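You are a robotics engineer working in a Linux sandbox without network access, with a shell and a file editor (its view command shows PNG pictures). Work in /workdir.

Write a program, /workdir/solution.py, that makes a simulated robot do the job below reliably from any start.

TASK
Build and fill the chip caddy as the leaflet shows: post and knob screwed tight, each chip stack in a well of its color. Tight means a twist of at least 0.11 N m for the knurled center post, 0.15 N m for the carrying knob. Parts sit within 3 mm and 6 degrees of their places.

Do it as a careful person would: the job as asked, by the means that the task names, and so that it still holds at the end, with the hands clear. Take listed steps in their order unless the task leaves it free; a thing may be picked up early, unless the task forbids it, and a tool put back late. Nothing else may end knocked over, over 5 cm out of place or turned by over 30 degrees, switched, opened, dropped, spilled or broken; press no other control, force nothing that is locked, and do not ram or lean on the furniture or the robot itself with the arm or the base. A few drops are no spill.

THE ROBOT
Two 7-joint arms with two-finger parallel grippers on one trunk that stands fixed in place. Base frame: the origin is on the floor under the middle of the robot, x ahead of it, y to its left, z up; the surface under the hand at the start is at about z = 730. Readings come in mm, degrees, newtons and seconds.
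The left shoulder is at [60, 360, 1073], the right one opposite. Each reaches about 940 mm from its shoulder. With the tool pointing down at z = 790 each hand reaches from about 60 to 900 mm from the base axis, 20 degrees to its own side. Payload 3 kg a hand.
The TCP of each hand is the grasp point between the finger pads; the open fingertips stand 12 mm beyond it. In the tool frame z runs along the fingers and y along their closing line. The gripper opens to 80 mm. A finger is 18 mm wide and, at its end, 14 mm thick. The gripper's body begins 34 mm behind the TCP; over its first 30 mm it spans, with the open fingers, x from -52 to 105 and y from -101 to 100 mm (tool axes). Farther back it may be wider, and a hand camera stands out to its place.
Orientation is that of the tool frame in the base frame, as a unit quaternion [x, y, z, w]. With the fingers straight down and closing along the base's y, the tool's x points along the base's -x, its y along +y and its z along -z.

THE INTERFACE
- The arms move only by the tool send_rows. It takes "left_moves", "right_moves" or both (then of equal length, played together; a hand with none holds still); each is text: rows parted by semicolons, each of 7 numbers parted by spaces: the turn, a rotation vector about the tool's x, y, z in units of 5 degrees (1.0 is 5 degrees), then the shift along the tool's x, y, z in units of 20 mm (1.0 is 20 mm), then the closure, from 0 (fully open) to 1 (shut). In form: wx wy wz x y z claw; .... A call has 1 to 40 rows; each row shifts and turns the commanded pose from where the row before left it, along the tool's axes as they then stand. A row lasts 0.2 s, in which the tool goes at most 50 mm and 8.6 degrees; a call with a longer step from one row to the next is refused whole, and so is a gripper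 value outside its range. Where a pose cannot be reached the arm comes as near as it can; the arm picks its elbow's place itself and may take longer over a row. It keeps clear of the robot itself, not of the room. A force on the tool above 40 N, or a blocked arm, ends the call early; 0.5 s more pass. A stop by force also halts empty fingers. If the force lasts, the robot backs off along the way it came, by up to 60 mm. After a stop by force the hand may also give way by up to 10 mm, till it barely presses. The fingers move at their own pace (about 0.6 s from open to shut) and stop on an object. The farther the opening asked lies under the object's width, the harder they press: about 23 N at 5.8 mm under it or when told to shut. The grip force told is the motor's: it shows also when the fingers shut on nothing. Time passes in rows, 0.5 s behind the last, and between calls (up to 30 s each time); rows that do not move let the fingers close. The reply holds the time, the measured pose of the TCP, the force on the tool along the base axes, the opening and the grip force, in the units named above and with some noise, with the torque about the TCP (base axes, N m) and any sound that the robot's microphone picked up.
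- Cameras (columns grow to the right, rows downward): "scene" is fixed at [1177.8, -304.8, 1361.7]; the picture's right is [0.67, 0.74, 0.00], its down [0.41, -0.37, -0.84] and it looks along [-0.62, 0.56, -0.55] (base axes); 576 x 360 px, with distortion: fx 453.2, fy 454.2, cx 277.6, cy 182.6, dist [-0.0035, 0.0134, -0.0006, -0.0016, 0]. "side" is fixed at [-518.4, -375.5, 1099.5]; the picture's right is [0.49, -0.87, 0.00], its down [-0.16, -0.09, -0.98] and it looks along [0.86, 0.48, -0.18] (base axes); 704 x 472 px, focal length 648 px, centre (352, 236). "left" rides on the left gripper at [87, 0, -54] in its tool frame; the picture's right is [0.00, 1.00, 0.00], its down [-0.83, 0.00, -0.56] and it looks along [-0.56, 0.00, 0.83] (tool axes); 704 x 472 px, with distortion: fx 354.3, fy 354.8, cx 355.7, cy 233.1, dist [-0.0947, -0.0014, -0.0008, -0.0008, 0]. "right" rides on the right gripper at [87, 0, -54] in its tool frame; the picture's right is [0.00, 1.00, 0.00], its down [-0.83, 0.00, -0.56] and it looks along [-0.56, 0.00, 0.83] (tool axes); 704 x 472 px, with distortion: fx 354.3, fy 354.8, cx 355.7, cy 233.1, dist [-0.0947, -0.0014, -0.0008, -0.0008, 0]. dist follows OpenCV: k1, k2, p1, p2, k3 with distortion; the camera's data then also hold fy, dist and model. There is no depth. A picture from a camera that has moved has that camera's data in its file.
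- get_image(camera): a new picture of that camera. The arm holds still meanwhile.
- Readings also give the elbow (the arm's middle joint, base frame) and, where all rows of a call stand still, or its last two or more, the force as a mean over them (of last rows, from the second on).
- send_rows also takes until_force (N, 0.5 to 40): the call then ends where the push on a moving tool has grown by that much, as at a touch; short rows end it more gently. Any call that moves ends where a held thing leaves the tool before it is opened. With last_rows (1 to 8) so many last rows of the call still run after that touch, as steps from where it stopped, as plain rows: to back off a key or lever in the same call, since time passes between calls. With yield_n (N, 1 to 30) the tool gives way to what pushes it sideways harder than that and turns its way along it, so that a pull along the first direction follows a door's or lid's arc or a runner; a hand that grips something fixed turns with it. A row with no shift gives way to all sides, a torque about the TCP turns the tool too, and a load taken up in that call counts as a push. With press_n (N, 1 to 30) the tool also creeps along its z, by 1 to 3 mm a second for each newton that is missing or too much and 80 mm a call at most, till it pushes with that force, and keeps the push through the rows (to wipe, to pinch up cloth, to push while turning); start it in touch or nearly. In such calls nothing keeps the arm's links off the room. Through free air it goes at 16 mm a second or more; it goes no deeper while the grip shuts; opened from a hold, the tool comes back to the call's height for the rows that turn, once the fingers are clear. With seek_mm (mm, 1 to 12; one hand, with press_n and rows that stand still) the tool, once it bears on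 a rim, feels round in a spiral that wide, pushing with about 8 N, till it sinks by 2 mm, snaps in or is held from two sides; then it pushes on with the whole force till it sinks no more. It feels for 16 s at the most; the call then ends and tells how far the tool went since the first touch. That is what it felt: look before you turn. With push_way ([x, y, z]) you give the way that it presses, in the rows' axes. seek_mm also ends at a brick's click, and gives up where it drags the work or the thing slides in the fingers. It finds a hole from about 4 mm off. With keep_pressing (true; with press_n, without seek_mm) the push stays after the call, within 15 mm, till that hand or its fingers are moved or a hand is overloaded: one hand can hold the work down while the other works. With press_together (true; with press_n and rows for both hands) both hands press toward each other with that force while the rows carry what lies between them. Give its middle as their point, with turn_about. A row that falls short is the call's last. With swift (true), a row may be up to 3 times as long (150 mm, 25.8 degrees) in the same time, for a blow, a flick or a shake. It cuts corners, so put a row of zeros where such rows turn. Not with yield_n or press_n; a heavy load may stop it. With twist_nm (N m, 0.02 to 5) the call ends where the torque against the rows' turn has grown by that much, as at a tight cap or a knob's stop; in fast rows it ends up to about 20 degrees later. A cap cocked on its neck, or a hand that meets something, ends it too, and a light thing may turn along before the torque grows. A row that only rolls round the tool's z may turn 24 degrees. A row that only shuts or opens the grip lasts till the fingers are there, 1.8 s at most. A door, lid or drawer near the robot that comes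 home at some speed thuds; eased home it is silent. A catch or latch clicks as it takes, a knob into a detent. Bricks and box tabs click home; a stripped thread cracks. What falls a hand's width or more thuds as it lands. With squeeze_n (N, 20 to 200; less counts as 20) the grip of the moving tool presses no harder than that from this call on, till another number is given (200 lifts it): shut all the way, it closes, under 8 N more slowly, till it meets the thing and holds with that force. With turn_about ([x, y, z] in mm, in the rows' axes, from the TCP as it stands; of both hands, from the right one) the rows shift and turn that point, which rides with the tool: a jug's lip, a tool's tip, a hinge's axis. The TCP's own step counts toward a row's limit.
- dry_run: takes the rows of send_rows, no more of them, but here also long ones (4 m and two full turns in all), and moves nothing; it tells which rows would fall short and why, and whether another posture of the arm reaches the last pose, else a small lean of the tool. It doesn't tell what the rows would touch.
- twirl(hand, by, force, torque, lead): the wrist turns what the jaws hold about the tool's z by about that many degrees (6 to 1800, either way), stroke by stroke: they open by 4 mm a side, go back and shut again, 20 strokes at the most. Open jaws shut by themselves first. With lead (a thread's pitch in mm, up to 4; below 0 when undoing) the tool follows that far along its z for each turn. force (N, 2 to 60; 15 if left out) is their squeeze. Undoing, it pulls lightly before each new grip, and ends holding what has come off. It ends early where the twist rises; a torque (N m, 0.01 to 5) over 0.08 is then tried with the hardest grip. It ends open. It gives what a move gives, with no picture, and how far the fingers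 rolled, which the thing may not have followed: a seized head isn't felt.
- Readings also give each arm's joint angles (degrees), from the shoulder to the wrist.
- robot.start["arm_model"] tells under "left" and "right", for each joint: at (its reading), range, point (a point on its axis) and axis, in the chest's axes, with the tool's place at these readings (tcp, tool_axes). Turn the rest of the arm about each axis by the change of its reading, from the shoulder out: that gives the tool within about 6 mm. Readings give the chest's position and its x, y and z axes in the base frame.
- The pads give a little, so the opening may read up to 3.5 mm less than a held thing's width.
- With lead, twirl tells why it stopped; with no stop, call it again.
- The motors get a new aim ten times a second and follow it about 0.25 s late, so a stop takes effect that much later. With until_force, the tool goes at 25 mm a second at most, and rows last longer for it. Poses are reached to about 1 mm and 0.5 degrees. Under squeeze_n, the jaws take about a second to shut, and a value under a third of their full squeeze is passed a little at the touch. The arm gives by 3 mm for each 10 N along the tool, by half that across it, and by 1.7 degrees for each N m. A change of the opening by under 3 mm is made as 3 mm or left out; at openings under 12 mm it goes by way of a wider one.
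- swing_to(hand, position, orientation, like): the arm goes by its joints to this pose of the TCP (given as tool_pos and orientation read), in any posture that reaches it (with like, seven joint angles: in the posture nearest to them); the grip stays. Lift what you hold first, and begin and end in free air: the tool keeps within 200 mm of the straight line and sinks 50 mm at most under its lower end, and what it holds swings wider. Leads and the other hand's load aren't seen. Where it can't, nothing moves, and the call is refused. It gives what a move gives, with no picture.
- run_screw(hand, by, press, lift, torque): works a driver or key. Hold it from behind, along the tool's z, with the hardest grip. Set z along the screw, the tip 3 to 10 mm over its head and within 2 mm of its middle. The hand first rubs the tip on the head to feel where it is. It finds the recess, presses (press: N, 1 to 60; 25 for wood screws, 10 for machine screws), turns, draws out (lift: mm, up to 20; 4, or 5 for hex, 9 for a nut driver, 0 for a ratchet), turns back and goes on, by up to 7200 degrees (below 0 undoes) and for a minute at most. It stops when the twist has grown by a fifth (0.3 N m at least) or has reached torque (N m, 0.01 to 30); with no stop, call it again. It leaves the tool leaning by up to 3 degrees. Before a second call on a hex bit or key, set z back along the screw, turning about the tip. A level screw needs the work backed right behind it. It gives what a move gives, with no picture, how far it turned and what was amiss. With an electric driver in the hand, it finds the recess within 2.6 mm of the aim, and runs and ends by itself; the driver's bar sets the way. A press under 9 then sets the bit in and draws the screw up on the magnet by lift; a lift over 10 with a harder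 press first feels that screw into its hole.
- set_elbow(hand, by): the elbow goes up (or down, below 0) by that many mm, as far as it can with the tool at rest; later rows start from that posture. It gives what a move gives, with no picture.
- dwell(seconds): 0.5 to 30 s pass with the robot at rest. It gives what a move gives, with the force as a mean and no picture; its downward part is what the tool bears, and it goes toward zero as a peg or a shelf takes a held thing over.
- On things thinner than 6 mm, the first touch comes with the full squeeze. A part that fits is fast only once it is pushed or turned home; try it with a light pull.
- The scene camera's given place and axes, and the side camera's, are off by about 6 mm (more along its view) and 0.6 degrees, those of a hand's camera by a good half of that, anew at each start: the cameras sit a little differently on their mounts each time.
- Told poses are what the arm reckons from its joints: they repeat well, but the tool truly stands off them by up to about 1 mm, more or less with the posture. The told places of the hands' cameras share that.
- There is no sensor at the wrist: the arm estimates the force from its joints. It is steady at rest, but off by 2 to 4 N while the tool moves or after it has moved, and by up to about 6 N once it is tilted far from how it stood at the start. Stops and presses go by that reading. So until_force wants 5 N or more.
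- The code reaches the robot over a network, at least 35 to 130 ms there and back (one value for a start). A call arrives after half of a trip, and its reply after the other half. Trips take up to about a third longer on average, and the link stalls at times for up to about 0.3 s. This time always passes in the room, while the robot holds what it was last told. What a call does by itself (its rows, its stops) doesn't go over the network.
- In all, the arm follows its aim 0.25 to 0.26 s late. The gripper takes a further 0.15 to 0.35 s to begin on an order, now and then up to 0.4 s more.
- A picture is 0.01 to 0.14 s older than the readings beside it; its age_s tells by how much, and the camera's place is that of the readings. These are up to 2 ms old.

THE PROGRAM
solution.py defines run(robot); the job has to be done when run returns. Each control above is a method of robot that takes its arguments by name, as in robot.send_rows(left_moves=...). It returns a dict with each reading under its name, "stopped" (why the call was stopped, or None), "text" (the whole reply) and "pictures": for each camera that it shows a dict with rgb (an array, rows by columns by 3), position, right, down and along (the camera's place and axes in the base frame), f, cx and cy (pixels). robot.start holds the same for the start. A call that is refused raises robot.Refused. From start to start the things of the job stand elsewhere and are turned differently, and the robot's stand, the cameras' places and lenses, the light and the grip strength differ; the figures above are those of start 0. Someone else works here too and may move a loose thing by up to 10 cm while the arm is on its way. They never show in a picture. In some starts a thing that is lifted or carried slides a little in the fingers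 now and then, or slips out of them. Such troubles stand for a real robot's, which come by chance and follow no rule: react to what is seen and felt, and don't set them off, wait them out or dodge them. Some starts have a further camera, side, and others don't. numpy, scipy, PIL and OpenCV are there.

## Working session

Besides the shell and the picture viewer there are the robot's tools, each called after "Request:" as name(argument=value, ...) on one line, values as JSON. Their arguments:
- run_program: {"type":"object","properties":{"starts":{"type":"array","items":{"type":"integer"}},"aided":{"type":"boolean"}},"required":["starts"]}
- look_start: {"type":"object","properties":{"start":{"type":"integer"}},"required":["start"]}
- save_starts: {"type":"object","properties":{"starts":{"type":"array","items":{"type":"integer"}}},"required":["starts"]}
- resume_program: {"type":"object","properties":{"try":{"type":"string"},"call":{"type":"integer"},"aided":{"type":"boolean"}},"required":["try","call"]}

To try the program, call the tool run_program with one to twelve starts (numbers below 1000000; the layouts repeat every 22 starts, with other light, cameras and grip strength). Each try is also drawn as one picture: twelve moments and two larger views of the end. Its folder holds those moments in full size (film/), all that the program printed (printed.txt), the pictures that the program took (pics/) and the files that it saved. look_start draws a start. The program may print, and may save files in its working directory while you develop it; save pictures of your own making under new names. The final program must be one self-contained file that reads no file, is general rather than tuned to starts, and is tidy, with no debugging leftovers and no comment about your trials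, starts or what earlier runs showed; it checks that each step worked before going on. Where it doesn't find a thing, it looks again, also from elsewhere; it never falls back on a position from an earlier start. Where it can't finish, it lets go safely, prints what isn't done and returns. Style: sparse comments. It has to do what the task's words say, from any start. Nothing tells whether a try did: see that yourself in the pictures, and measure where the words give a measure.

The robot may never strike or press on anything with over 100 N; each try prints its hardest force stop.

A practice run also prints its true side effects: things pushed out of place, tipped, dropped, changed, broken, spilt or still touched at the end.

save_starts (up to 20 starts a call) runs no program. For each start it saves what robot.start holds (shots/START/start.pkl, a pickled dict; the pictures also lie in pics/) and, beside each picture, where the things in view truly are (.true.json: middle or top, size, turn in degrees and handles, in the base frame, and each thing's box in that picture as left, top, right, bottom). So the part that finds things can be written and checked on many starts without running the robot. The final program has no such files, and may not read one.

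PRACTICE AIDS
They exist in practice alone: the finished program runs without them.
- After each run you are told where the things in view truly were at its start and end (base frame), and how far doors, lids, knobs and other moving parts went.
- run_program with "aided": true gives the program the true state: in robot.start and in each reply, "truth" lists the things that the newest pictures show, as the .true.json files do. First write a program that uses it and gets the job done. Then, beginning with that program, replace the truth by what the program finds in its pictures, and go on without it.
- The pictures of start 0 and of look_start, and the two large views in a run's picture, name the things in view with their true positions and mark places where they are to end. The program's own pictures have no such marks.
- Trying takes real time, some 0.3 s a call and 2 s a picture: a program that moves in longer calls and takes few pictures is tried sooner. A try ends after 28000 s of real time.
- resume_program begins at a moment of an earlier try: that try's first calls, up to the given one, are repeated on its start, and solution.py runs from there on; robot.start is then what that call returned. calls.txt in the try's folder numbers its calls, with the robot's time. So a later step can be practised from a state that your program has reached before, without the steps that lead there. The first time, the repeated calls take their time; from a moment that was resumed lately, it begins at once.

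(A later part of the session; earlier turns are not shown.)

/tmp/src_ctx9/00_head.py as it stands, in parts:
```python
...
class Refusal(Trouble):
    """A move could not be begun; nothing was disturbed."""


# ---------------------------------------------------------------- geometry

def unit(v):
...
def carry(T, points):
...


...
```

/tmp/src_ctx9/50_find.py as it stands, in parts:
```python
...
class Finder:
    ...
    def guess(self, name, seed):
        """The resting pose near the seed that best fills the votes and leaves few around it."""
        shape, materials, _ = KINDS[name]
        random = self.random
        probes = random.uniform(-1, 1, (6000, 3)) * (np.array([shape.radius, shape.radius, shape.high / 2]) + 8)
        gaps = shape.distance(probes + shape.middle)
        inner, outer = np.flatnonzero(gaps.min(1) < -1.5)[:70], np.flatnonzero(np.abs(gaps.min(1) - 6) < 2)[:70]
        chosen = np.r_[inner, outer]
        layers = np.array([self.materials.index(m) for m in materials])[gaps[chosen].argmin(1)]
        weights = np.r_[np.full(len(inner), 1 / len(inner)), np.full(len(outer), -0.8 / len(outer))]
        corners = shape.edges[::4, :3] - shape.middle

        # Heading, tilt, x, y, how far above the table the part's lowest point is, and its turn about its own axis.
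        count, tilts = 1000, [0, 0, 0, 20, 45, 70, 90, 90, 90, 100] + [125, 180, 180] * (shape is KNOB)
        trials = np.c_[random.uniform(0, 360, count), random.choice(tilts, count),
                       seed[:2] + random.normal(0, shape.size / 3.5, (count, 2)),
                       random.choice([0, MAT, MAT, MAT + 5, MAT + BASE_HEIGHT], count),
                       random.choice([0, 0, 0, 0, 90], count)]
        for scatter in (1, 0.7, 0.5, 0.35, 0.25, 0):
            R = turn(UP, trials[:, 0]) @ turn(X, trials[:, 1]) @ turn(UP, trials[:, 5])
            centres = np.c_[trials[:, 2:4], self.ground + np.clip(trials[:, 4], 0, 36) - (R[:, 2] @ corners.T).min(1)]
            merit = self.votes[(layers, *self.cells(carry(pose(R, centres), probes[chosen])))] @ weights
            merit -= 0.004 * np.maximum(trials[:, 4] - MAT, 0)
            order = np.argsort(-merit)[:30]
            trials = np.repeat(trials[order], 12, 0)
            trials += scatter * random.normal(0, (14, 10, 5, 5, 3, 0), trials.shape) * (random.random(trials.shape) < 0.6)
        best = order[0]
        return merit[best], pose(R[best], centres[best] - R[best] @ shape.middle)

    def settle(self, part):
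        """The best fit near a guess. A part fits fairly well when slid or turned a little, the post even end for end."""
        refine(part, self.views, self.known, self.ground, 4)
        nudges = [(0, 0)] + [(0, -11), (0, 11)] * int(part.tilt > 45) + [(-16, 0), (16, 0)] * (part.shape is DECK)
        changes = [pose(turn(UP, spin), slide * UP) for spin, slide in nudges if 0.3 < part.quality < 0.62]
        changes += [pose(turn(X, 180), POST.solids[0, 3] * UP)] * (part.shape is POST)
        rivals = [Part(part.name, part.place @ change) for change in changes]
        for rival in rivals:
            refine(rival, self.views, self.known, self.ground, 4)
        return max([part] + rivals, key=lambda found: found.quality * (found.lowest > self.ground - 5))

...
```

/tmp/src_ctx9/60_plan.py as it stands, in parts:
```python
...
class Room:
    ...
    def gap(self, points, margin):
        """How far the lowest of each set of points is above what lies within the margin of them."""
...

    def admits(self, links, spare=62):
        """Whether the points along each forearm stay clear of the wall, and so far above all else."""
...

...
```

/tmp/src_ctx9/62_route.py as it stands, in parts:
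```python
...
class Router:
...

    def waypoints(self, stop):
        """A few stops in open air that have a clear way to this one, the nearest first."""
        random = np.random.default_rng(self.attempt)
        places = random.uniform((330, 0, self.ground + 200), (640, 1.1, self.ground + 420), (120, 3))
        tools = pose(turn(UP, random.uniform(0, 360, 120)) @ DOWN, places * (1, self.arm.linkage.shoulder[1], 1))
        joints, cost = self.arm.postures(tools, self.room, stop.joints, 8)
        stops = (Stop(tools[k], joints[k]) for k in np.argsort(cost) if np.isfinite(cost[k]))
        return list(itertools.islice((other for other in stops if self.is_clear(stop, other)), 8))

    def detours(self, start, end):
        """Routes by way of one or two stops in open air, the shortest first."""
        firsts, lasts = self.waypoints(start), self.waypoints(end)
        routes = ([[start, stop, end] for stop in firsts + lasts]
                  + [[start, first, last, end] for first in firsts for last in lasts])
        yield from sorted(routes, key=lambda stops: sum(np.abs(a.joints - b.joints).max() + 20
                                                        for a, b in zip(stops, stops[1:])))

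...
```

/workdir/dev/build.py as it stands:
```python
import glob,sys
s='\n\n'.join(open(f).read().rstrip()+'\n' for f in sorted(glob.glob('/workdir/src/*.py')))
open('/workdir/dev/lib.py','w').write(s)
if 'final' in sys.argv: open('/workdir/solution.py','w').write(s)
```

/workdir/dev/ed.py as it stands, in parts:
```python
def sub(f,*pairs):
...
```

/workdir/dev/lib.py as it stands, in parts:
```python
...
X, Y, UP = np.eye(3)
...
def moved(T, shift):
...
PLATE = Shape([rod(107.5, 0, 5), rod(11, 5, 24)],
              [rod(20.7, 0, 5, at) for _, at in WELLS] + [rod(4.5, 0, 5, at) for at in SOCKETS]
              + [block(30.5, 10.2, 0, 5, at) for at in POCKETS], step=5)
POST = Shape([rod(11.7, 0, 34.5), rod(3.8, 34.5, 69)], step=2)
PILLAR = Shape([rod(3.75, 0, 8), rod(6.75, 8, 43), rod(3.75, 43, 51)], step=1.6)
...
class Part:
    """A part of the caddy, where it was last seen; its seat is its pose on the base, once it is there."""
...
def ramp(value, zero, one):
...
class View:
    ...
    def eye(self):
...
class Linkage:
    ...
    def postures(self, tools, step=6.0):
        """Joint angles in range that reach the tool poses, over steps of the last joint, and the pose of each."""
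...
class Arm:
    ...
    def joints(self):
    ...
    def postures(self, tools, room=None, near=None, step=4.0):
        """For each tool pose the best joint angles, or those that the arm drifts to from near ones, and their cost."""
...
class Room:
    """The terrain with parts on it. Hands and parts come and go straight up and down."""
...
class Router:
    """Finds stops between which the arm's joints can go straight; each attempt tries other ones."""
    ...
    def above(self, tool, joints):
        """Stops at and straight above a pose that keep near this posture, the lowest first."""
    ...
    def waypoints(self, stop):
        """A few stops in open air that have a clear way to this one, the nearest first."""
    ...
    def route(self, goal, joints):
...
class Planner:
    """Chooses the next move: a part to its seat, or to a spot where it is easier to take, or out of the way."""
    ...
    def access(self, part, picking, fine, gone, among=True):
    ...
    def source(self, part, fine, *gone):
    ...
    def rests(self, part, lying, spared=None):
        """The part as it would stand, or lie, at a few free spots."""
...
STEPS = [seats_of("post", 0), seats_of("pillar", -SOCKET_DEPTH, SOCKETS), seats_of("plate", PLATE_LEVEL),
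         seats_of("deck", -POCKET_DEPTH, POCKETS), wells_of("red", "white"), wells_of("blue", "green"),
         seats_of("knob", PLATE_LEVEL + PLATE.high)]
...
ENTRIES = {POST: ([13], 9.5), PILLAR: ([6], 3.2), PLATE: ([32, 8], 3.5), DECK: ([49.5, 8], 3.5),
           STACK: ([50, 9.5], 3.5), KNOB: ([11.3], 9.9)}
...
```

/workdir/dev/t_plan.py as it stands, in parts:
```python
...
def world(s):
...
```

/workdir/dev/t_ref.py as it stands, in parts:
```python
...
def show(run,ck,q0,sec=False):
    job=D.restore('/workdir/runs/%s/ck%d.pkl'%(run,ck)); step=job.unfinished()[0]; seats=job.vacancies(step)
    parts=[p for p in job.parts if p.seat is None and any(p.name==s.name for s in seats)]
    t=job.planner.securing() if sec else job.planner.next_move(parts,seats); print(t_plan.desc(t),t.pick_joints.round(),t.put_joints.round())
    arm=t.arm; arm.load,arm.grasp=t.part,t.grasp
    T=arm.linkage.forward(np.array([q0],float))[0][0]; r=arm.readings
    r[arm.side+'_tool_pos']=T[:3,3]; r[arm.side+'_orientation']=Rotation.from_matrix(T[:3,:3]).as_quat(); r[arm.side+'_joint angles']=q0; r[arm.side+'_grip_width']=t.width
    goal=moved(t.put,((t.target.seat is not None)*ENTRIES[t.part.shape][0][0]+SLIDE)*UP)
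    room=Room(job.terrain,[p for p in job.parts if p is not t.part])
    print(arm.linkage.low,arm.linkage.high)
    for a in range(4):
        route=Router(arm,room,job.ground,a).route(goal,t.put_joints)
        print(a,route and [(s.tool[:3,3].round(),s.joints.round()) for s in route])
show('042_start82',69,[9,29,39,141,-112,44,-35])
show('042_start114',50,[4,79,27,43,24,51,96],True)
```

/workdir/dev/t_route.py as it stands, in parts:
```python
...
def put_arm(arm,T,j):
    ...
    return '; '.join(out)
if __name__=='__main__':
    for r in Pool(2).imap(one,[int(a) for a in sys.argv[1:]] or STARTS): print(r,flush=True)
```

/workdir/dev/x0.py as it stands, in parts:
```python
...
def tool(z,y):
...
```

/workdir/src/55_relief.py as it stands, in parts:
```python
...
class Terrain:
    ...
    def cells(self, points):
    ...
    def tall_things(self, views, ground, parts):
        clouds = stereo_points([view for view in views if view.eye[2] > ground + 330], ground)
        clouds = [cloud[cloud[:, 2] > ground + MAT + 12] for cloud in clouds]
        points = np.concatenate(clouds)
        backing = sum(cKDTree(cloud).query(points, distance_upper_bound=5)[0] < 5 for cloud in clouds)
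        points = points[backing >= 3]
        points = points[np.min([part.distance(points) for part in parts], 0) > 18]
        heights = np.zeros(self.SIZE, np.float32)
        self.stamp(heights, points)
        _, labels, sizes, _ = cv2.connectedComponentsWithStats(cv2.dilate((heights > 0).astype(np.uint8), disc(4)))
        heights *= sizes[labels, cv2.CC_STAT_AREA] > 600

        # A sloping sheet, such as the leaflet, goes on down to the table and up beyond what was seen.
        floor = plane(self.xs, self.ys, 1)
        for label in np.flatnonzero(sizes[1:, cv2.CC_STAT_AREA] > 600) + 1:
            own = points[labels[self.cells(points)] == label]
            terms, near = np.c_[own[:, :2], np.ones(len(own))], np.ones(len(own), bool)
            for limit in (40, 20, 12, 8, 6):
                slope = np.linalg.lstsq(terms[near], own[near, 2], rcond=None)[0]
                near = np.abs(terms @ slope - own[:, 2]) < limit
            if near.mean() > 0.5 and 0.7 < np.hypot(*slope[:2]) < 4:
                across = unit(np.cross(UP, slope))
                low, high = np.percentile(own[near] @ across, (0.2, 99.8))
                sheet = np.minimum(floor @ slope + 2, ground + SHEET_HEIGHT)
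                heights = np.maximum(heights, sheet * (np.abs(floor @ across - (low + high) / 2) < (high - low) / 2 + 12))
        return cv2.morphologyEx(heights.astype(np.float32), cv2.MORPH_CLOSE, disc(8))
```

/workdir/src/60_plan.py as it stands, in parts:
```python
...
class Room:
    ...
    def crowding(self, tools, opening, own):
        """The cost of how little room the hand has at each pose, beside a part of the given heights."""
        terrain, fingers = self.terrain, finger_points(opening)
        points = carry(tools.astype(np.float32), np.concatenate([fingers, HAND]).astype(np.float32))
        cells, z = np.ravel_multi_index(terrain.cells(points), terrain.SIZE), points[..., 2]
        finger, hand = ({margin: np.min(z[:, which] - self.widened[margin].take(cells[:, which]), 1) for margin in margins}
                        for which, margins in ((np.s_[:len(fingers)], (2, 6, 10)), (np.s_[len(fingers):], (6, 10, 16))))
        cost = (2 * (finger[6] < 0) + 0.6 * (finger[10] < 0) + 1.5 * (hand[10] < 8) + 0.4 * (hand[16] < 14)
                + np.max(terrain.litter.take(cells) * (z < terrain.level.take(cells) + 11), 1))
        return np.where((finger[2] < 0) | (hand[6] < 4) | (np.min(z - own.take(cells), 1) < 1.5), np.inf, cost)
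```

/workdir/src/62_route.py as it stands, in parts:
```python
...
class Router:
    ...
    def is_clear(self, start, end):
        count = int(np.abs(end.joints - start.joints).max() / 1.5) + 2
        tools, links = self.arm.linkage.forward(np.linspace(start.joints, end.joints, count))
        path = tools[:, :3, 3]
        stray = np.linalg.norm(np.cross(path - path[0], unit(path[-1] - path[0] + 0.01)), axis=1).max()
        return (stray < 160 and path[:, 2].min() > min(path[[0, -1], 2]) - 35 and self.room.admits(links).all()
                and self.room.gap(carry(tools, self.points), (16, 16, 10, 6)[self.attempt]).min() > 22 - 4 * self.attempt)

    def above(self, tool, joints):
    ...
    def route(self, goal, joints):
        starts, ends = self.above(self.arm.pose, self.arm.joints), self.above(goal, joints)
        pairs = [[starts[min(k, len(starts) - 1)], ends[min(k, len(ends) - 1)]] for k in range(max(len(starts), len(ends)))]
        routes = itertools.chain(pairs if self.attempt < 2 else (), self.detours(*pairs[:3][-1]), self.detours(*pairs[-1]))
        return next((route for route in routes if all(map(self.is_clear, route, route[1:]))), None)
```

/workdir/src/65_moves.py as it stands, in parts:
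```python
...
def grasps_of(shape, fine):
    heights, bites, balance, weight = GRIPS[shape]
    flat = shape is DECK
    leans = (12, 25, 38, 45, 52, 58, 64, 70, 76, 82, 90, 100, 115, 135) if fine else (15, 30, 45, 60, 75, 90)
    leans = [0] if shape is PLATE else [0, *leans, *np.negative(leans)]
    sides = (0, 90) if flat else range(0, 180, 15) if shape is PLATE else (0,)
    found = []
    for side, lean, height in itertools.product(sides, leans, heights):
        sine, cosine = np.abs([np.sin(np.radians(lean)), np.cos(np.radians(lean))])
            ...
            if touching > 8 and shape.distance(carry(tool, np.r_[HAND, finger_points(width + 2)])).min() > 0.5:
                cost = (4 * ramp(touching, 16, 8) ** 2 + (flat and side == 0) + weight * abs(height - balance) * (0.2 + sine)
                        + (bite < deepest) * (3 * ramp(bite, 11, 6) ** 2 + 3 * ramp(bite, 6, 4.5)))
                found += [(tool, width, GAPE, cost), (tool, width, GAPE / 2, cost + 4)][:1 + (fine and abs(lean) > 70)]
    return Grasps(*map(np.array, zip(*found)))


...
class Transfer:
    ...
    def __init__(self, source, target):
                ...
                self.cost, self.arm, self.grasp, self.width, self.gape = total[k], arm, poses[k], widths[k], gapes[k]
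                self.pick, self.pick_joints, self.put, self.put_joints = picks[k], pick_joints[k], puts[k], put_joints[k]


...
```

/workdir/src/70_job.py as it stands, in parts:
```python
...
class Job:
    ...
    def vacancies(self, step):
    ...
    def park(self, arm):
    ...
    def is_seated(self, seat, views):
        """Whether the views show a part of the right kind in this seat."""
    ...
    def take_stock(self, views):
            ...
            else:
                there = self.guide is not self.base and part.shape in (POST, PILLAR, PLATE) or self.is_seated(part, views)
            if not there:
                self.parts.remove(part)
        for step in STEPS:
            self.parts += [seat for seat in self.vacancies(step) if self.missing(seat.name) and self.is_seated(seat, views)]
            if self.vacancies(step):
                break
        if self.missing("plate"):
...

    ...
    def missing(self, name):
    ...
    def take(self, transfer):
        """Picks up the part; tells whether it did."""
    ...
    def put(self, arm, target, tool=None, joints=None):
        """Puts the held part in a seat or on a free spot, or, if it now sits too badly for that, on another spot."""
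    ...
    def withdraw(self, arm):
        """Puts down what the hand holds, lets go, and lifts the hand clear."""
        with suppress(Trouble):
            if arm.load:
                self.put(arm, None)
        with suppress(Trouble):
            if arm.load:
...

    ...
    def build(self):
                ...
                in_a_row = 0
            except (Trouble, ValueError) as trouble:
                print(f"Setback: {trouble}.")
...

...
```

```bash
cd /workdir/dev && python3 - <<'EOF'
from ed import sub
sub('50_find.py',
("""            trials += scatter * random.normal(0, (14, 10, 5, 5, 3, 0), trials.shape) * (random.random(trials.shape) < 0.6)
""","""            nudges = random.normal(0, (14, 10, 5, 5, 3, 0), trials.shape)
            trials += scatter * nudges * (random.random(trials.shape) < 0.6)
"""),
('"""The best fit near a guess. A part fits fairly well when slid or turned a little, the post even end for end."""',
 '"""The best fit near a guess. A part fits fairly well when slid or turned a bit, the post even end for end."""'))
sub('55_relief.py',
("""                heights = np.maximum(heights, sheet * (np.abs(floor @ across - (low + high) / 2) < (high - low) / 2 + 12))
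""","""                within = np.abs(floor @ across - (low + high) / 2) < (high - low) / 2 + 12
                heights = np.maximum(heights, sheet * within)
"""))
sub('60_plan.py',
("""        finger, hand = ({margin: np.min(z[:, which] - self.widened[margin].take(cells[:, which]), 1) for margin in margins}
                        for which, margins in ((np.s_[:len(fingers)], (2, 6, 10)), (np.s_[len(fingers):], (6, 10, 16))))
""","""
        def gaps(which, margins):
            return {margin: np.min(z[:, which] - self.widened[margin].take(cells[:, which]), 1) for margin in margins}

        finger, hand = gaps(np.s_[:len(fingers)], (2, 6, 10)), gaps(np.s_[len(fingers):], (6, 10, 16))
"""))
sub('62_route.py',
("""        return (stray < 160 and path[:, 2].min() > min(path[[0, -1], 2]) - 35 and self.room.admits(links).all()
                and self.room.gap(carry(tools, self.points), (16, 16, 10, 6)[self.attempt]).min() > 22 - 4 * self.attempt)
""","""        margin, headroom = ((16, 22), (16, 18), (10, 14), (6, 10))[self.attempt]
        return (stray < 160 and path[:, 2].min() > min(path[[0, -1], 2]) - 35 and self.room.admits(links).all()
                and self.room.gap(carry(tools, self.points), margin).min() > headroom)
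"""),
("""        pairs = [[starts[min(k, len(starts) - 1)], ends[min(k, len(ends) - 1)]] for k in range(max(len(starts), len(ends)))]
        routes = itertools.chain(pairs if self.attempt < 2 else (), self.detours(*pairs[:3][-1]), self.detours(*pairs[-1]))
""","""        pairs = [[start or starts[-1], end or ends[-1]] for start, end in itertools.zip_longest(starts, ends)]
        direct = pairs if self.attempt < 2 else ()
        routes = itertools.chain(direct, self.detours(*pairs[:3][-1]), self.detours(*pairs[-1]))
"""))
sub('65_moves.py',
("""                cost = (4 * ramp(touching, 16, 8) ** 2 + (flat and side == 0) + weight * abs(height - balance) * (0.2 + sine)
""","""                cost = (4 * ramp(touching, 16, 8) ** 2 + (flat and side == 0)
                        + weight * abs(height - balance) * (0.2 + sine)
"""),
("""                self.pick, self.pick_joints, self.put, self.put_joints = picks[k], pick_joints[k], puts[k], put_joints[k]
""","""                self.pick, self.pick_joints = picks[k], pick_joints[k]
                self.put, self.put_joints = puts[k], put_joints[k]
"""))
sub('70_job.py',
("""                there = self.guide is not self.base and part.shape in (POST, PILLAR, PLATE) or self.is_seated(part, views)
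""","""                under_plate = self.guide is not self.base and part.shape in (POST, PILLAR, PLATE)
                there = under_plate or self.is_seated(part, views)
"""),
("""            self.parts += [seat for seat in self.vacancies(step) if self.missing(seat.name) and self.is_seated(seat, views)]
""","""            self.parts += [seat for seat in self.vacancies(step)
                           if self.missing(seat.name) and self.is_seated(seat, views)]
"""),
("except (Trouble, ValueError) as trouble:","except FAULTS as trouble:"),
("""        with suppress(Trouble):
            if arm.load:
                self.put(arm, None)
""","""        with suppress(*FAULTS):
            if arm.load:
                self.put(arm, None)
"""),
("""            with suppress(Trouble):
                self.park(arm)
""","""            with suppress(*FAULTS):
                self.park(arm)
"""))
sub('00_head.py',
('''    """A move could not be begun; nothing was disturbed."""
''','''    """A move could not be begun; nothing was disturbed."""


FAULTS = Trouble, ValueError, IndexError, cv2.error  # all but the first come of pictures that show too little
'''))
EOF
cd .. && python3 dev/build.py final && awk 'length>120 {print FILENAME":"FNR": "length}' solution.py; wc solution.py; python3 - <<'EOF'
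import ast,re,collections
s=open('/workdir/solution.py').read(); t=ast.parse(s)
names=collections.Counter(re.findall(r'[A-Za-z_]\w*',s))
defs=[n.name for n in ast.walk(t) if isinstance(n,(ast.FunctionDef,ast.ClassDef))]+[n.id for n in ast.walk(t) if isinstance(n,ast.Name) and isinstance(n.ctx,ast.Store)]+[n.attr for n in ast.walk(t) if isinstance(n,ast.Attribute) and isinstance(n.ctx,ast.Store)]+[n.arg for n in ast.walk(t) if isinstance(n,ast.arg)]+[a.asname or a.name for n in ast.walk(t) if isinstance(n,(ast.Import,ast.ImportFrom)) for a in n.names]
print(sorted({d for d in defs if names[d]<2}))
EOF
grep -n "open(\|pickle\|import os\|truth" solution.py; cd dev; OMP_NUM_THREADS=1 timeout 300 python3 t_route.py 26 38
```

```text
  1985  12369 101351 solution.py
['run']
== 26; pos l c9.7 lean75 h47 tilts 15/75; pil l c9.3 lean38 h37 tilts 38/38; pil r c17.1 lean70 h34 tilts 18/70; pla to a0 z[910, 1002, 910]; pla carry a0 z[910, 1002, 910]; dec to a0 z[1100, 1111, 950]; red carry a0 z[910, 1100, 950]; gre to a0 z[950, 1037, 950]; kno to a0 z[1100, 1100, 910]
== 38; pos l c13.4 lean115 h12 tilts 25/25; pos carry NO ROUTE; pil r c10.1 lean70 h34 tilts 20/70; park right a0 z[909, 1051, 1100]; pla to a0 z[1290, 981, 909]; pla carry a0 z[909, 981, 909]; dec to a0 z[949, 1064, 949]; dec carry a0 z[1059, 1062, 933, 1059]; dec to a0 z[1100, 1111, 949]
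```

```bash
cd /workdir/dev && cat >> t_ref.py <<'EOF'
EOF
python3 - <<'EOF'
s=open('/workdir/dev/t_ref.py').read()
s=s.replace("    for a in range(4):\n","""    R=Router(arm,room,job.ground,0); st,en=R.above(arm.pose,arm.joints),R.above(goal,t.put_joints)
    for nm,ss in(('start',st),('end',en)):
        for x in ss: print(nm,x.tool[:3,3].round(),x.joints.round(),len(R.waypoints(x)))
    print(t.put[:3,2].round(2),t.pick[:3,2].round(2))
    for a in range(4):
""").replace("show('042_start114'","#")
open('/workdir/dev/t_ref.py','w').write(s)
EOF
OMP_NUM_THREADS=1 python3 t_ref.py
```

```text
l c5.8 lean-52 h58 tilts 38/52 [  22.   32.   26.  138. -114.   42.  -29.] [  34.   25.  -32.  138.  129.   45. -149.]
[-164.  -99. -164.    6. -164.  -33. -209.] [164.  99. 164. 174. 164. 179. 119.]
start [385.  21. 855.] [  2.  14.  47. 145. -99.  36. -45.] 8
start [385.  21. 880.] [-26.  21.  76. 147. -98.  45. -51.] 8
start [385.  21. 910.] [-40.  30.  90. 148. -97.  54. -57.] 8
start [385.  21. 950.] [-54.  23. 106. 149. -87.  48. -63.] 8
start [ 385.   21. 1000.] [-67.  26. 121. 149. -79.  51. -71.] 8
start [ 385.   21. 1060.] [-74.  32. 131. 146. -72.  58. -79.] 8
end [584. 308. 856.] [  40.   20.  -38.  140.  125.   43. -145.] 8
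end [584. 308. 880.] [  41.   15.  -39.  141.  122.   39. -143.] 8
end [584. 308. 910.] [  49.   11.  -46.  141.  117.   36. -139.] 8
end [584. 308. 950.] [  71.    5.  -68.  142.  111.   31. -133.] 8
end [ 584.  308. 1000.] [  63.   -9.  -57.  142.   98.   19. -125.] 8
end [ 584.  308. 1060.] [  50.  -17.  -42.  144.   78.   15. -105.] 8
[ 0.6 -0.5 -0.6] [ 0.6  0.  -0.8]
0 None
1 None
2 None
3 None
```

```bash
cd /workdir/dev && cat > t_route2.py <<'EOF'
from t_route import *
import sys
def cases(s):
    parts,ter,arms=world(s); T=parts[0].place; parts[0].seat=np.eye(4); g=T[2,3]-29; rng=np.random.default_rng(s); out=[]
    P=Planner(ter,parts,arms,0)
    for name,seat in (STEPS[0][0],STEPS[1][0],STEPS[4][1],STEPS[3][0]):
        part=[p for p in parts if p.name==name][0]
        tgt=P.access(Part(name,T@seat,seat),False,True,(part,))
        srcs=[P.source(part,True)]+[P.source(r,True,part) for r in list(P.rests(part,True))[::5]]
        for src in srcs:
            for arm in arms:
                tot=src.ways[arm][0]+tgt.ways[arm][0]+src.grasps.costs
                for k in rng.permutation(np.flatnonzero(tot<16))[:2]:
                    out.append((arm,part,src.grasps.poses[k],src.ways[arm][1][k],src.ways[arm][2][k],tgt.ways[arm][1][k],tgt.ways[arm][2][k]))
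    return parts,ter,g,out
def one(s):
    parts,ter,g,out=cases(s); res=[]; t0=time.time()
    for arm,part,grasp,pick,pj,put,qj in out:
        up=moved(pick,35*UP); put_arm(arm,up,arm.postures(up[None],None,pj,2)[0][0]); arm.load,arm.grasp=part,grasp; arm.readings[arm.side+'_grip_width']=20
        room=Room(ter,[p for p in parts if p is not part])
        for a in range(5):
            if a==4: break
            r=Router(arm,room,g,a).route(moved(put,(ENTRIES[part.shape][0][0]+24)*UP),qj)
            if r: break
        res.append(a if a or len(r)>2 else -1)
        if a==4: print(s,arm.side,part.name,pj.round(),qj.round(),flush=True)
    return s,np.bincount(np.array(res)+1,minlength=6),round(time.time()-t0)
if __name__=='__main__':
    for r in Pool(2).imap(one,[38,26,31,41,30,43]): print(r,flush=True)
EOF
OMP_NUM_THREADS=1 timeout 550 python3 t_route2.py
```

```text
(38, array([10,  6,  0,  0,  0,  0]), 2)
26 left pillar [ -16.   60.   52.  114. -130.   29.   91.] [  44.   41.  -31.  117.  121.   25. -119.]
(26, array([25,  8,  0,  0,  0,  1]), 5)
(31, array([18,  4,  0,  0,  0,  0]), 2)
(41, array([17,  8,  0,  0,  0,  0]), 3)
(30, array([18,  7,  0,  1,  0,  0]), 3)
43 left pillar [   1.   53.   31.  101. -119.   36.  -59.] [ 11.  37.  -4. 115. 104.  33.  41.]
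(43, array([37,  4,  0,  0,  0,  1]), 5)
```

```bash
cd /workdir/dev && python3 - <<'EOF'
from ed import sub
sub('62_route.py',
('''    def waypoints(self, stop):
        """A few stops in open air that have a clear way to this one, the nearest first."""
''','''    def waypoints(self, stop, toward):
        """A few stops in open air that have a clear way to this one; later attempts lean toward the other."""
'''),
("self.arm.postures(tools, self.room, stop.joints, 8)","self.arm.postures(tools, self.room, near, 8)"),
("""        joints, cost = self.arm.postures(tools, self.room, near, 8)
""","""        near = stop.joints + (toward.joints - stop.joints) * self.attempt / 6
        joints, cost = self.arm.postures(tools, self.room, near, 8)
"""),
("self.waypoints(start), self.waypoints(end)","self.waypoints(start, end), self.waypoints(end, start)"))
EOF
cd ..; python3 dev/build.py; cd dev; sed -i 's/len(R.waypoints(x))/""/' t_ref.py; OMP_NUM_THREADS=1 python3 t_ref.py | tail -4;  sed -i 's/\[38,26,31,41,30,43\]/range(22,44)/' t_route2.py; OMP_NUM_THREADS=1 timeout 550 python3 t_route2.py
```

```text
0 None
1 [(array([ 385.,   21., 1000.]), array([-67.,  26., 121., 149., -79.,  51., -71.])), (array([450.,   8., 948.]), array([-36.,  32.,  81., 128., -41.,  54., -89.])), (array([ 414.,  228., 1107.]), array([-12., -36.,  28., 144.,  17.,  70., -65.])), (array([ 584.,  308., 1000.]), array([  63.,   -9.,  -57.,  142.,   98.,   19., -125.]))]
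2 [(array([ 385.,   21., 1060.]), array([-74.,  32., 131., 146., -72.,  58., -79.])), (array([552.,  94., 947.]), array([-30.,  22.,  60., 123., -25.,  49., -81.])), (array([ 584.,  308., 1060.]), array([  50.,  -17.,  -42.,  144.,   78.,   15., -105.]))]
3 [(array([ 385.,   21., 1060.]), array([-74.,  32., 131., 146., -72.,  58., -79.])), (array([ 570.,   12., 1086.]), array([ -22.,   23.,   65.,  101.,  -22.,   70., -129.])), (array([ 584.,  308., 1060.]), array([  50.,  -17.,  -42.,  144.,   78.,   15., -105.]))]
(22, array([20,  4,  0,  0,  0,  0]), 2)
(23, array([19,  6,  0,  0,  0,  0]), 3)
(24, array([32,  5,  0,  0,  0,  0]), 3)
(25, array([14,  7,  1,  0,  0,  0]), 3)
(26, array([25,  8,  1,  0,  0,  0]), 4)
(27, array([13,  4,  0,  0,  0,  0]), 2)
(28, array([26,  1,  0,  0,  0,  0]), 2)
(29, array([17,  8,  0,  0,  0,  0]), 3)
(30, array([18,  7,  1,  0,  0,  0]), 3)
(31, array([18,  4,  0,  0,  0,  0]), 2)
(32, array([24,  6,  0,  0,  0,  0]), 3)
(33, array([30,  3,  0,  0,  0,  0]), 3)
(34, array([18,  6,  1,  1,  0,  0]), 4)
(35, array([22,  7,  0,  1,  0,  0]), 4)
(36, array([29,  9,  0,  0,  0,  0]), 4)
(37, array([17,  4,  0,  0,  0,  0]), 2)
(38, array([10,  6,  0,  0,  0,  0]), 2)
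(39, array([27,  5,  0,  0,  0,  0]), 3)
(40, array([23,  3,  0,  0,  0,  0]), 2)
(41, array([17,  8,  0,  0,  0,  0]), 2)
(42, array([11,  1,  0,  0,  0,  0]), 1)
(43, array([37,  4,  1,  0,  0,  0]), 4)
```

```bash
cd /workdir && python3 dev/build.py final && cp solution.py /tmp/final_v1.py && rm -rf /tmp/src_v1 && cp -r src /tmp/src_v1 && python3 -c "import ast;ast.parse(open('solution.py').read())" && md5sum solution.py
```

```text
9fbc7e8c29061dbd05df97c89fba7a9d  solution.py
```

Request:
run_program(starts=[200,201,202,203,204,205])

```text
start 200: the program ran to its end; ended at 1539 s after 866 calls; force stops 0; side effects: none; picture: runs/045_start200/film.png
truly, at the start (base frame, mm): caddy base middle [588.0, 155.0, 755.0], turned 0.0 degrees; brass pillar middle [518.0, -45.0, 766.0], turned 0.0 degrees; brass pillar middle [698.0, -114.0, 737.0], turned 167.0 degrees; brass pillar middle [692.0, -45.0, 766.0], turned -151.0 degrees; brass pillar middle [601.0, -54.0, 764.0], turned 125.0 degrees; guide plate middle [370.0, 27.0, 751.0], turned 0.0 degrees; white chip stack middle [824.0, 171.0, 780.0], turned 0.0 degrees; red chip stack middle [751.0, 243.0, 780.0], turned 47.0 degrees; green chip stack middle [852.0, 16.0, 780.0], turned -160.0 degrees; blue chip stack middle [751.0, 99.0, 780.0], turned 141.0 degrees; white chip stack middle [608.0, -150.0, 749.0], turned -5.0 degrees; red chip stack middle [850.0, 93.0, 780.0], turned 167.0 degrees; green chip stack middle [751.0, 171.0, 780.0], turned -78.0 degrees; blue chip stack middle [824.0, 243.0, 780.0], turned -31.0 degrees; purple card deck middle [313.0, 220.0, 783.0], turned 0.0 degrees; purple card deck middle [411.0, 220.0, 783.0], turned 0.0 degrees
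truly, at the end (base frame, mm): caddy base middle [590.0, 154.0, 755.0], turned 3.0 degrees; brass pillar middle [549.0, 240.0, 778.0], turned 30.0 degrees; brass pillar middle [504.0, 114.0, 778.0], turned -135.0 degrees; brass pillar middle [630.0, 68.0, 778.0], turned 180.0 degrees; brass pillar middle [676.0, 194.0, 778.0], turned 123.0 degrees; guide plate middle [590.0, 154.0, 808.0], turned -177.0 degrees; white chip stack middle [668.0, 157.0, 792.0], turned 31.0 degrees; red chip stack middle [643.0, 211.0, 792.0], turned 77.0 degrees; green chip stack middle [594.0, 77.0, 792.0], turned -11.0 degrees; blue chip stack middle [648.0, 101.0, 792.0], turned 141.0 degrees; white chip stack middle [511.0, 150.0, 792.0], turned 120.0 degrees; red chip stack middle [537.0, 96.0, 792.0], turned -133.0 degrees; green chip stack middle [586.0, 232.0, 792.0], turned -153.0 degrees; blue chip stack middle [533.0, 207.0, 792.0], turned -77.0 degrees; purple card deck middle [591.0, 124.0, 795.0], turned 3.0 degrees; purple card deck middle [589.0, 184.0, 795.0], turned -178.0 degrees
Setback: the post slipped out of the hand.
The post is tight at 0.31 N m.
Setback: the white stack slipped out of the hand.
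Setback: the blue stack slipped out of the hand.
Setback: the knob slipped out of the hand.
The knob is tight at 0.34 N m.

start 201: the program ran to its end; ended at 1439 s after 778 calls; force stops 0; side effects: none; picture: runs/045_start201/film.png
truly, at the start (base frame, mm): caddy base middle [591.0, 200.0, 755.0], turned -1.0 degrees; brass pillar middle [519.0, 1.0, 766.0], turned -1.0 degrees; brass pillar middle [799.0, 74.0, 764.0], turned -14.0 degrees; brass pillar middle [628.0, -75.0, 737.0], turned 125.0 degrees; brass pillar middle [713.0, 27.0, 764.0], turned 82.0 degrees; guide plate middle [372.0, 75.0, 751.0], turned -1.0 degrees; white chip stack middle [859.0, 210.0, 780.0], turned -48.0 degrees; red chip stack middle [755.0, 286.0, 780.0], turned 46.0 degrees; green chip stack middle [846.0, 63.0, 780.0], turned -104.0 degrees; blue chip stack middle [754.0, 142.0, 780.0], turned 140.0 degrees; white chip stack middle [762.0, -104.0, 749.0], turned 7.0 degrees; red chip stack middle [827.0, 141.0, 780.0], turned -126.0 degrees; green chip stack middle [754.0, 214.0, 780.0], turned -79.0 degrees; blue chip stack middle [850.0, 302.0, 780.0], turned 4.0 degrees; purple card deck middle [300.0, 319.0, 783.0], turned 126.0 degrees; purple card deck middle [415.0, 267.0, 783.0], turned -1.0 degrees
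truly, at the end (base frame, mm): caddy base middle [592.0, 200.0, 755.0], turned -1.0 degrees; brass pillar middle [680.0, 235.0, 778.0], turned 14.0 degrees; brass pillar middle [504.0, 164.0, 778.0], turned 16.0 degrees; brass pillar middle [627.0, 112.0, 778.0], turned 98.0 degrees; brass pillar middle [556.0, 288.0, 778.0], turned -8.0 degrees; guide plate middle [592.0, 200.0, 808.0], turned 0.0 degrees; white chip stack middle [670.0, 198.0, 792.0], turned 117.0 degrees; red chip stack middle [647.0, 255.0, 792.0], turned -149.0 degrees; green chip stack middle [592.0, 122.0, 792.0], turned 46.0 degrees; blue chip stack middle [537.0, 255.0, 792.0], turned 5.0 degrees; white chip stack middle [514.0, 200.0, 792.0], turned -90.0 degrees; red chip stack middle [536.0, 145.0, 792.0], turned -66.0 degrees; green chip stack middle [593.0, 277.0, 792.0], turned 12.0 degrees; blue chip stack middle [647.0, 144.0, 792.0], turned 64.0 degrees; purple card deck middle [593.0, 170.0, 795.0], turned 179.0 degrees; purple card deck middle [593.0, 228.0, 795.0], turned 180.0 degrees
The post is tight at 0.28 N m.
Setback: the pillar did not stay where it was put.
The knob is tight at 0.44 N m.

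start 202: the program ran to its end; ended at 1565 s after 889 calls; force stops 0; side effects: none; picture: runs/045_start202/film.png
truly, at the start (base frame, mm): caddy base middle [583.0, 196.0, 755.0], turned 0.0 degrees; brass pillar middle [545.0, -42.0, 764.0], turned -65.0 degrees; brass pillar middle [691.0, -59.0, 739.0], turned 80.0 degrees; brass pillar middle [863.0, -1.0, 755.0], turned -57.0 degrees; brass pillar middle [581.0, 24.0, 764.0], turned -101.0 degrees; guide plate middle [366.0, 66.0, 751.0], turned 0.0 degrees; white chip stack middle [819.0, 214.0, 780.0], turned 0.0 degrees; red chip stack middle [745.0, 285.0, 780.0], turned 47.0 degrees; green chip stack middle [796.0, 56.0, 780.0], turned -41.0 degrees; blue chip stack middle [746.0, 141.0, 780.0], turned 141.0 degrees; white chip stack middle [746.0, -6.0, 780.0], turned -176.0 degrees; red chip stack middle [917.0, 132.0, 750.0], turned 85.0 degrees; green chip stack middle [746.0, 213.0, 780.0], turned -78.0 degrees; blue chip stack middle [828.0, 304.0, 780.0], turned 128.0 degrees; purple card deck middle [307.0, 258.0, 783.0], turned 0.0 degrees; purple card deck middle [405.0, 259.0, 783.0], turned 0.0 degrees
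truly, at the end (base frame, mm): caddy base middle [585.0, 192.0, 755.0], turned 5.0 degrees; brass pillar middle [541.0, 277.0, 778.0], turned -65.0 degrees; brass pillar middle [501.0, 148.0, 778.0], turned 73.0 degrees; brass pillar middle [629.0, 108.0, 778.0], turned 168.0 degrees; brass pillar middle [669.0, 236.0, 778.0], turned -71.0 degrees; guide plate middle [585.0, 192.0, 808.0], turned -175.0 degrees; white chip stack middle [508.0, 186.0, 792.0], turned 15.0 degrees; red chip stack middle [635.0, 252.0, 792.0], turned 77.0 degrees; green chip stack middle [579.0, 270.0, 792.0], turned 79.0 degrees; blue chip stack middle [645.0, 142.0, 792.0], turned 112.0 degrees; white chip stack middle [663.0, 199.0, 792.0], turned 4.0 degrees; red chip stack middle [535.0, 132.0, 792.0], turned -68.0 degrees; green chip stack middle [592.0, 115.0, 792.0], turned 28.0 degrees; blue chip stack middle [526.0, 243.0, 792.0], turned 26.0 degrees; purple card deck middle [588.0, 163.0, 795.0], turned 5.0 degrees; purple card deck middle [583.0, 221.0, 795.0], turned -175.0 degrees
The post is tight at 0.25 N m.
Setback: the hand met something on its way to the pillar.
Setback: the blue stack slipped out of the hand.
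Setback: there is no way to bring the knob to its place.
Setback: the hand met something on its way to the knob.
Setback: there is no way to bring the knob to its place.
Setback: there is no way to bring the knob to its place.
Setback: there is no way to bring the knob to its place.
Not done: knob

start 203: the program ran to its end; ended at 1183 s after 655 calls; force stops 0; side effects: none; picture: runs/045_start203/film.png
truly, at the start (base frame, mm): caddy base middle [592.0, 302.0, 755.0], turned 0.0 degrees; brass pillar middle [519.0, 82.0, 764.0], turned -147.0 degrees; brass pillar middle [618.0, 69.0, 764.0], turned -115.0 degrees; brass pillar middle [671.0, 66.0, 746.0], turned -9.0 degrees; brass pillar middle [711.0, 85.0, 764.0], turned -57.0 degrees; guide plate middle [375.0, 173.0, 751.0], turned 0.0 degrees; white chip stack middle [828.0, 320.0, 780.0], turned 0.0 degrees; red chip stack middle [755.0, 391.0, 780.0], turned 47.0 degrees; green chip stack middle [829.0, 176.0, 780.0], turned 94.0 degrees; blue chip stack middle [756.0, 247.0, 780.0], turned 141.0 degrees; white chip stack middle [756.0, 175.0, 780.0], turned -172.0 degrees; red chip stack middle [857.0, 235.0, 780.0], turned 163.0 degrees; green chip stack middle [755.0, 319.0, 780.0], turned -78.0 degrees; blue chip stack middle [828.0, 392.0, 780.0], turned -31.0 degrees; purple card deck middle [280.0, 391.0, 783.0], turned -136.0 degrees; purple card deck middle [415.0, 366.0, 783.0], turned 0.0 degrees
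truly, at the end (base frame, mm): caddy base middle [594.0, 302.0, 755.0], turned 1.0 degrees; brass pillar middle [681.0, 340.0, 778.0], turned -117.0 degrees; brass pillar middle [556.0, 390.0, 778.0], turned -41.0 degrees; brass pillar middle [507.0, 265.0, 778.0], turned -97.0 degrees; brass pillar middle [632.0, 215.0, 778.0], turned -41.0 degrees; guide plate middle [594.0, 302.0, 808.0], turned -179.0 degrees; white chip stack middle [516.0, 300.0, 792.0], turned 106.0 degrees; red chip stack middle [648.0, 359.0, 792.0], turned 123.0 degrees; green chip stack middle [596.0, 225.0, 792.0], turned 170.0 degrees; blue chip stack middle [650.0, 248.0, 792.0], turned 126.0 degrees; white chip stack middle [671.0, 304.0, 792.0], turned -156.0 degrees; red chip stack middle [539.0, 245.0, 792.0], turned -152.0 degrees; green chip stack middle [592.0, 379.0, 792.0], turned -123.0 degrees; blue chip stack middle [538.0, 356.0, 792.0], turned 59.0 degrees; purple card deck middle [595.0, 273.0, 795.0], turned -179.0 degrees; purple card deck middle [594.0, 332.0, 795.0], turned -179.0 degrees
The post is tight at 0.23 N m.
The knob is tight at 0.27 N m.

start 204: the program ran to its end; ended at 1927 s after 1052 calls; force stops 0; side effects: none; picture: runs/045_start204/film.png
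truly, at the start (base frame, mm): caddy base middle [588.0, 205.0, 755.0], turned 0.0 degrees; brass pillar middle [598.0, -61.0, 737.0], turned 4.0 degrees; brass pillar middle [767.0, -43.0, 755.0], turned 175.0 degrees; brass pillar middle [657.0, -62.0, 737.0], turned 6.0 degrees; brass pillar middle [546.0, -25.0, 764.0], turned 121.0 degrees; guide plate middle [370.0, 77.0, 751.0], turned 0.0 degrees; white chip stack middle [817.0, 231.0, 780.0], turned 6.0 degrees; red chip stack middle [751.0, 293.0, 780.0], turned 47.0 degrees; green chip stack middle [824.0, 77.0, 780.0], turned 94.0 degrees; blue chip stack middle [751.0, 149.0, 780.0], turned 141.0 degrees; white chip stack middle [751.0, 77.0, 780.0], turned -172.0 degrees; red chip stack middle [851.0, 137.0, 780.0], turned -74.0 degrees; green chip stack middle [751.0, 221.0, 780.0], turned -78.0 degrees; blue chip stack middle [857.0, 316.0, 780.0], turned -95.0 degrees; purple card deck middle [329.0, 224.0, 783.0], turned 2.0 degrees; purple card deck middle [411.0, 270.0, 783.0], turned 0.0 degrees
truly, at the end (base frame, mm): caddy base middle [589.0, 202.0, 755.0], turned 1.0 degrees; brass pillar middle [552.0, 289.0, 778.0], turned -129.0 degrees; brass pillar middle [627.0, 114.0, 778.0], turned 155.0 degrees; brass pillar middle [502.0, 164.0, 778.0], turned 150.0 degrees; brass pillar middle [677.0, 239.0, 778.0], turned 31.0 degrees; guide plate middle [589.0, 201.0, 808.0], turned -179.0 degrees; white chip stack middle [668.0, 202.0, 792.0], turned -39.0 degrees; red chip stack middle [644.0, 257.0, 792.0], turned 62.0 degrees; green chip stack middle [591.0, 124.0, 792.0], turned -71.0 degrees; blue chip stack middle [644.0, 146.0, 792.0], turned 53.0 degrees; white chip stack middle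 [511.0, 200.0, 792.0], turned 144.0 degrees; red chip stack middle [536.0, 146.0, 792.0], turned 16.0 degrees; green chip stack middle [589.0, 280.0, 792.0], turned -84.0 degrees; blue chip stack middle [533.0, 256.0, 792.0], turned 160.0 degrees; purple card deck middle [589.0, 172.0, 795.0], turned 1.0 degrees; purple card deck middle [588.0, 231.0, 795.0], turned 1.0 degrees
Setback: the post slipped out of the hand.
The post is tight at 0.28 N m.
Setback: the pillar slipped out of the hand.
Setback: the green stack slipped out of the hand.
Setback: the blue stack slipped out of the hand.
The knob is tight at 0.23 N m.

start 205: the program ran to its end; ended at 1056 s after 607 calls; force stops 0; side effects: none; picture: runs/045_start205/film.png
truly, at the start (base frame, mm): caddy base middle [588.0, 205.0, 755.0], turned 0.0 degrees; brass pillar middle [560.0, -26.0, 764.0], turned -83.0 degrees; brass pillar middle [609.0, -9.0, 764.0], turned -46.0 degrees; brass pillar middle [522.0, -31.0, 764.0], turned -50.0 degrees; brass pillar middle [553.0, 11.0, 764.0], turned 142.0 degrees; guide plate middle [370.0, 77.0, 751.0], turned 0.0 degrees; white chip stack middle [824.0, 221.0, 780.0], turned 0.0 degrees; red chip stack middle [751.0, 293.0, 780.0], turned 47.0 degrees; green chip stack middle [824.0, 77.0, 780.0], turned 94.0 degrees; blue chip stack middle [751.0, 149.0, 780.0], turned 141.0 degrees; white chip stack middle [751.0, 77.0, 780.0], turned -172.0 degrees; red chip stack middle [824.0, 149.0, 780.0], turned -125.0 degrees; green chip stack middle [751.0, 221.0, 780.0], turned -78.0 degrees; blue chip stack middle [854.0, 292.0, 780.0], turned 22.0 degrees; purple card deck middle [361.0, 224.0, 783.0], turned 148.0 degrees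; purple card deck middle [287.0, 312.0, 783.0], turned -174.0 degrees
truly, at the end (base frame, mm): caddy base middle [589.0, 204.0, 755.0], turned 1.0 degrees; brass pillar middle [552.0, 290.0, 778.0], turned -8.0 degrees; brass pillar middle [627.0, 116.0, 778.0], turned -31.0 degrees; brass pillar middle [677.0, 241.0, 778.0], turned -35.0 degrees; brass pillar middle [502.0, 166.0, 778.0], turned 158.0 degrees; guide plate middle [590.0, 203.0, 808.0], turned 1.0 degrees; white chip stack middle [512.0, 202.0, 792.0], turned 75.0 degrees; red chip stack middle [535.0, 146.0, 792.0], turned 61.0 degrees; green chip stack middle [591.0, 125.0, 792.0], turned 169.0 degrees; blue chip stack middle [533.0, 257.0, 792.0], turned 80.0 degrees; white chip stack middle [667.0, 204.0, 792.0], turned 113.0 degrees; red chip stack middle [644.0, 259.0, 792.0], turned -81.0 degrees; green chip stack middle [588.0, 281.0, 792.0], turned -78.0 degrees; blue chip stack middle [645.0, 148.0, 792.0], turned 112.0 degrees; purple card deck middle [589.0, 233.0, 795.0], turned -180.0 degrees; purple card deck middle [590.0, 174.0, 795.0], turned -179.0 degrees
The post is tight at 0.35 N m.
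The knob is tight at 0.31 N m.
```

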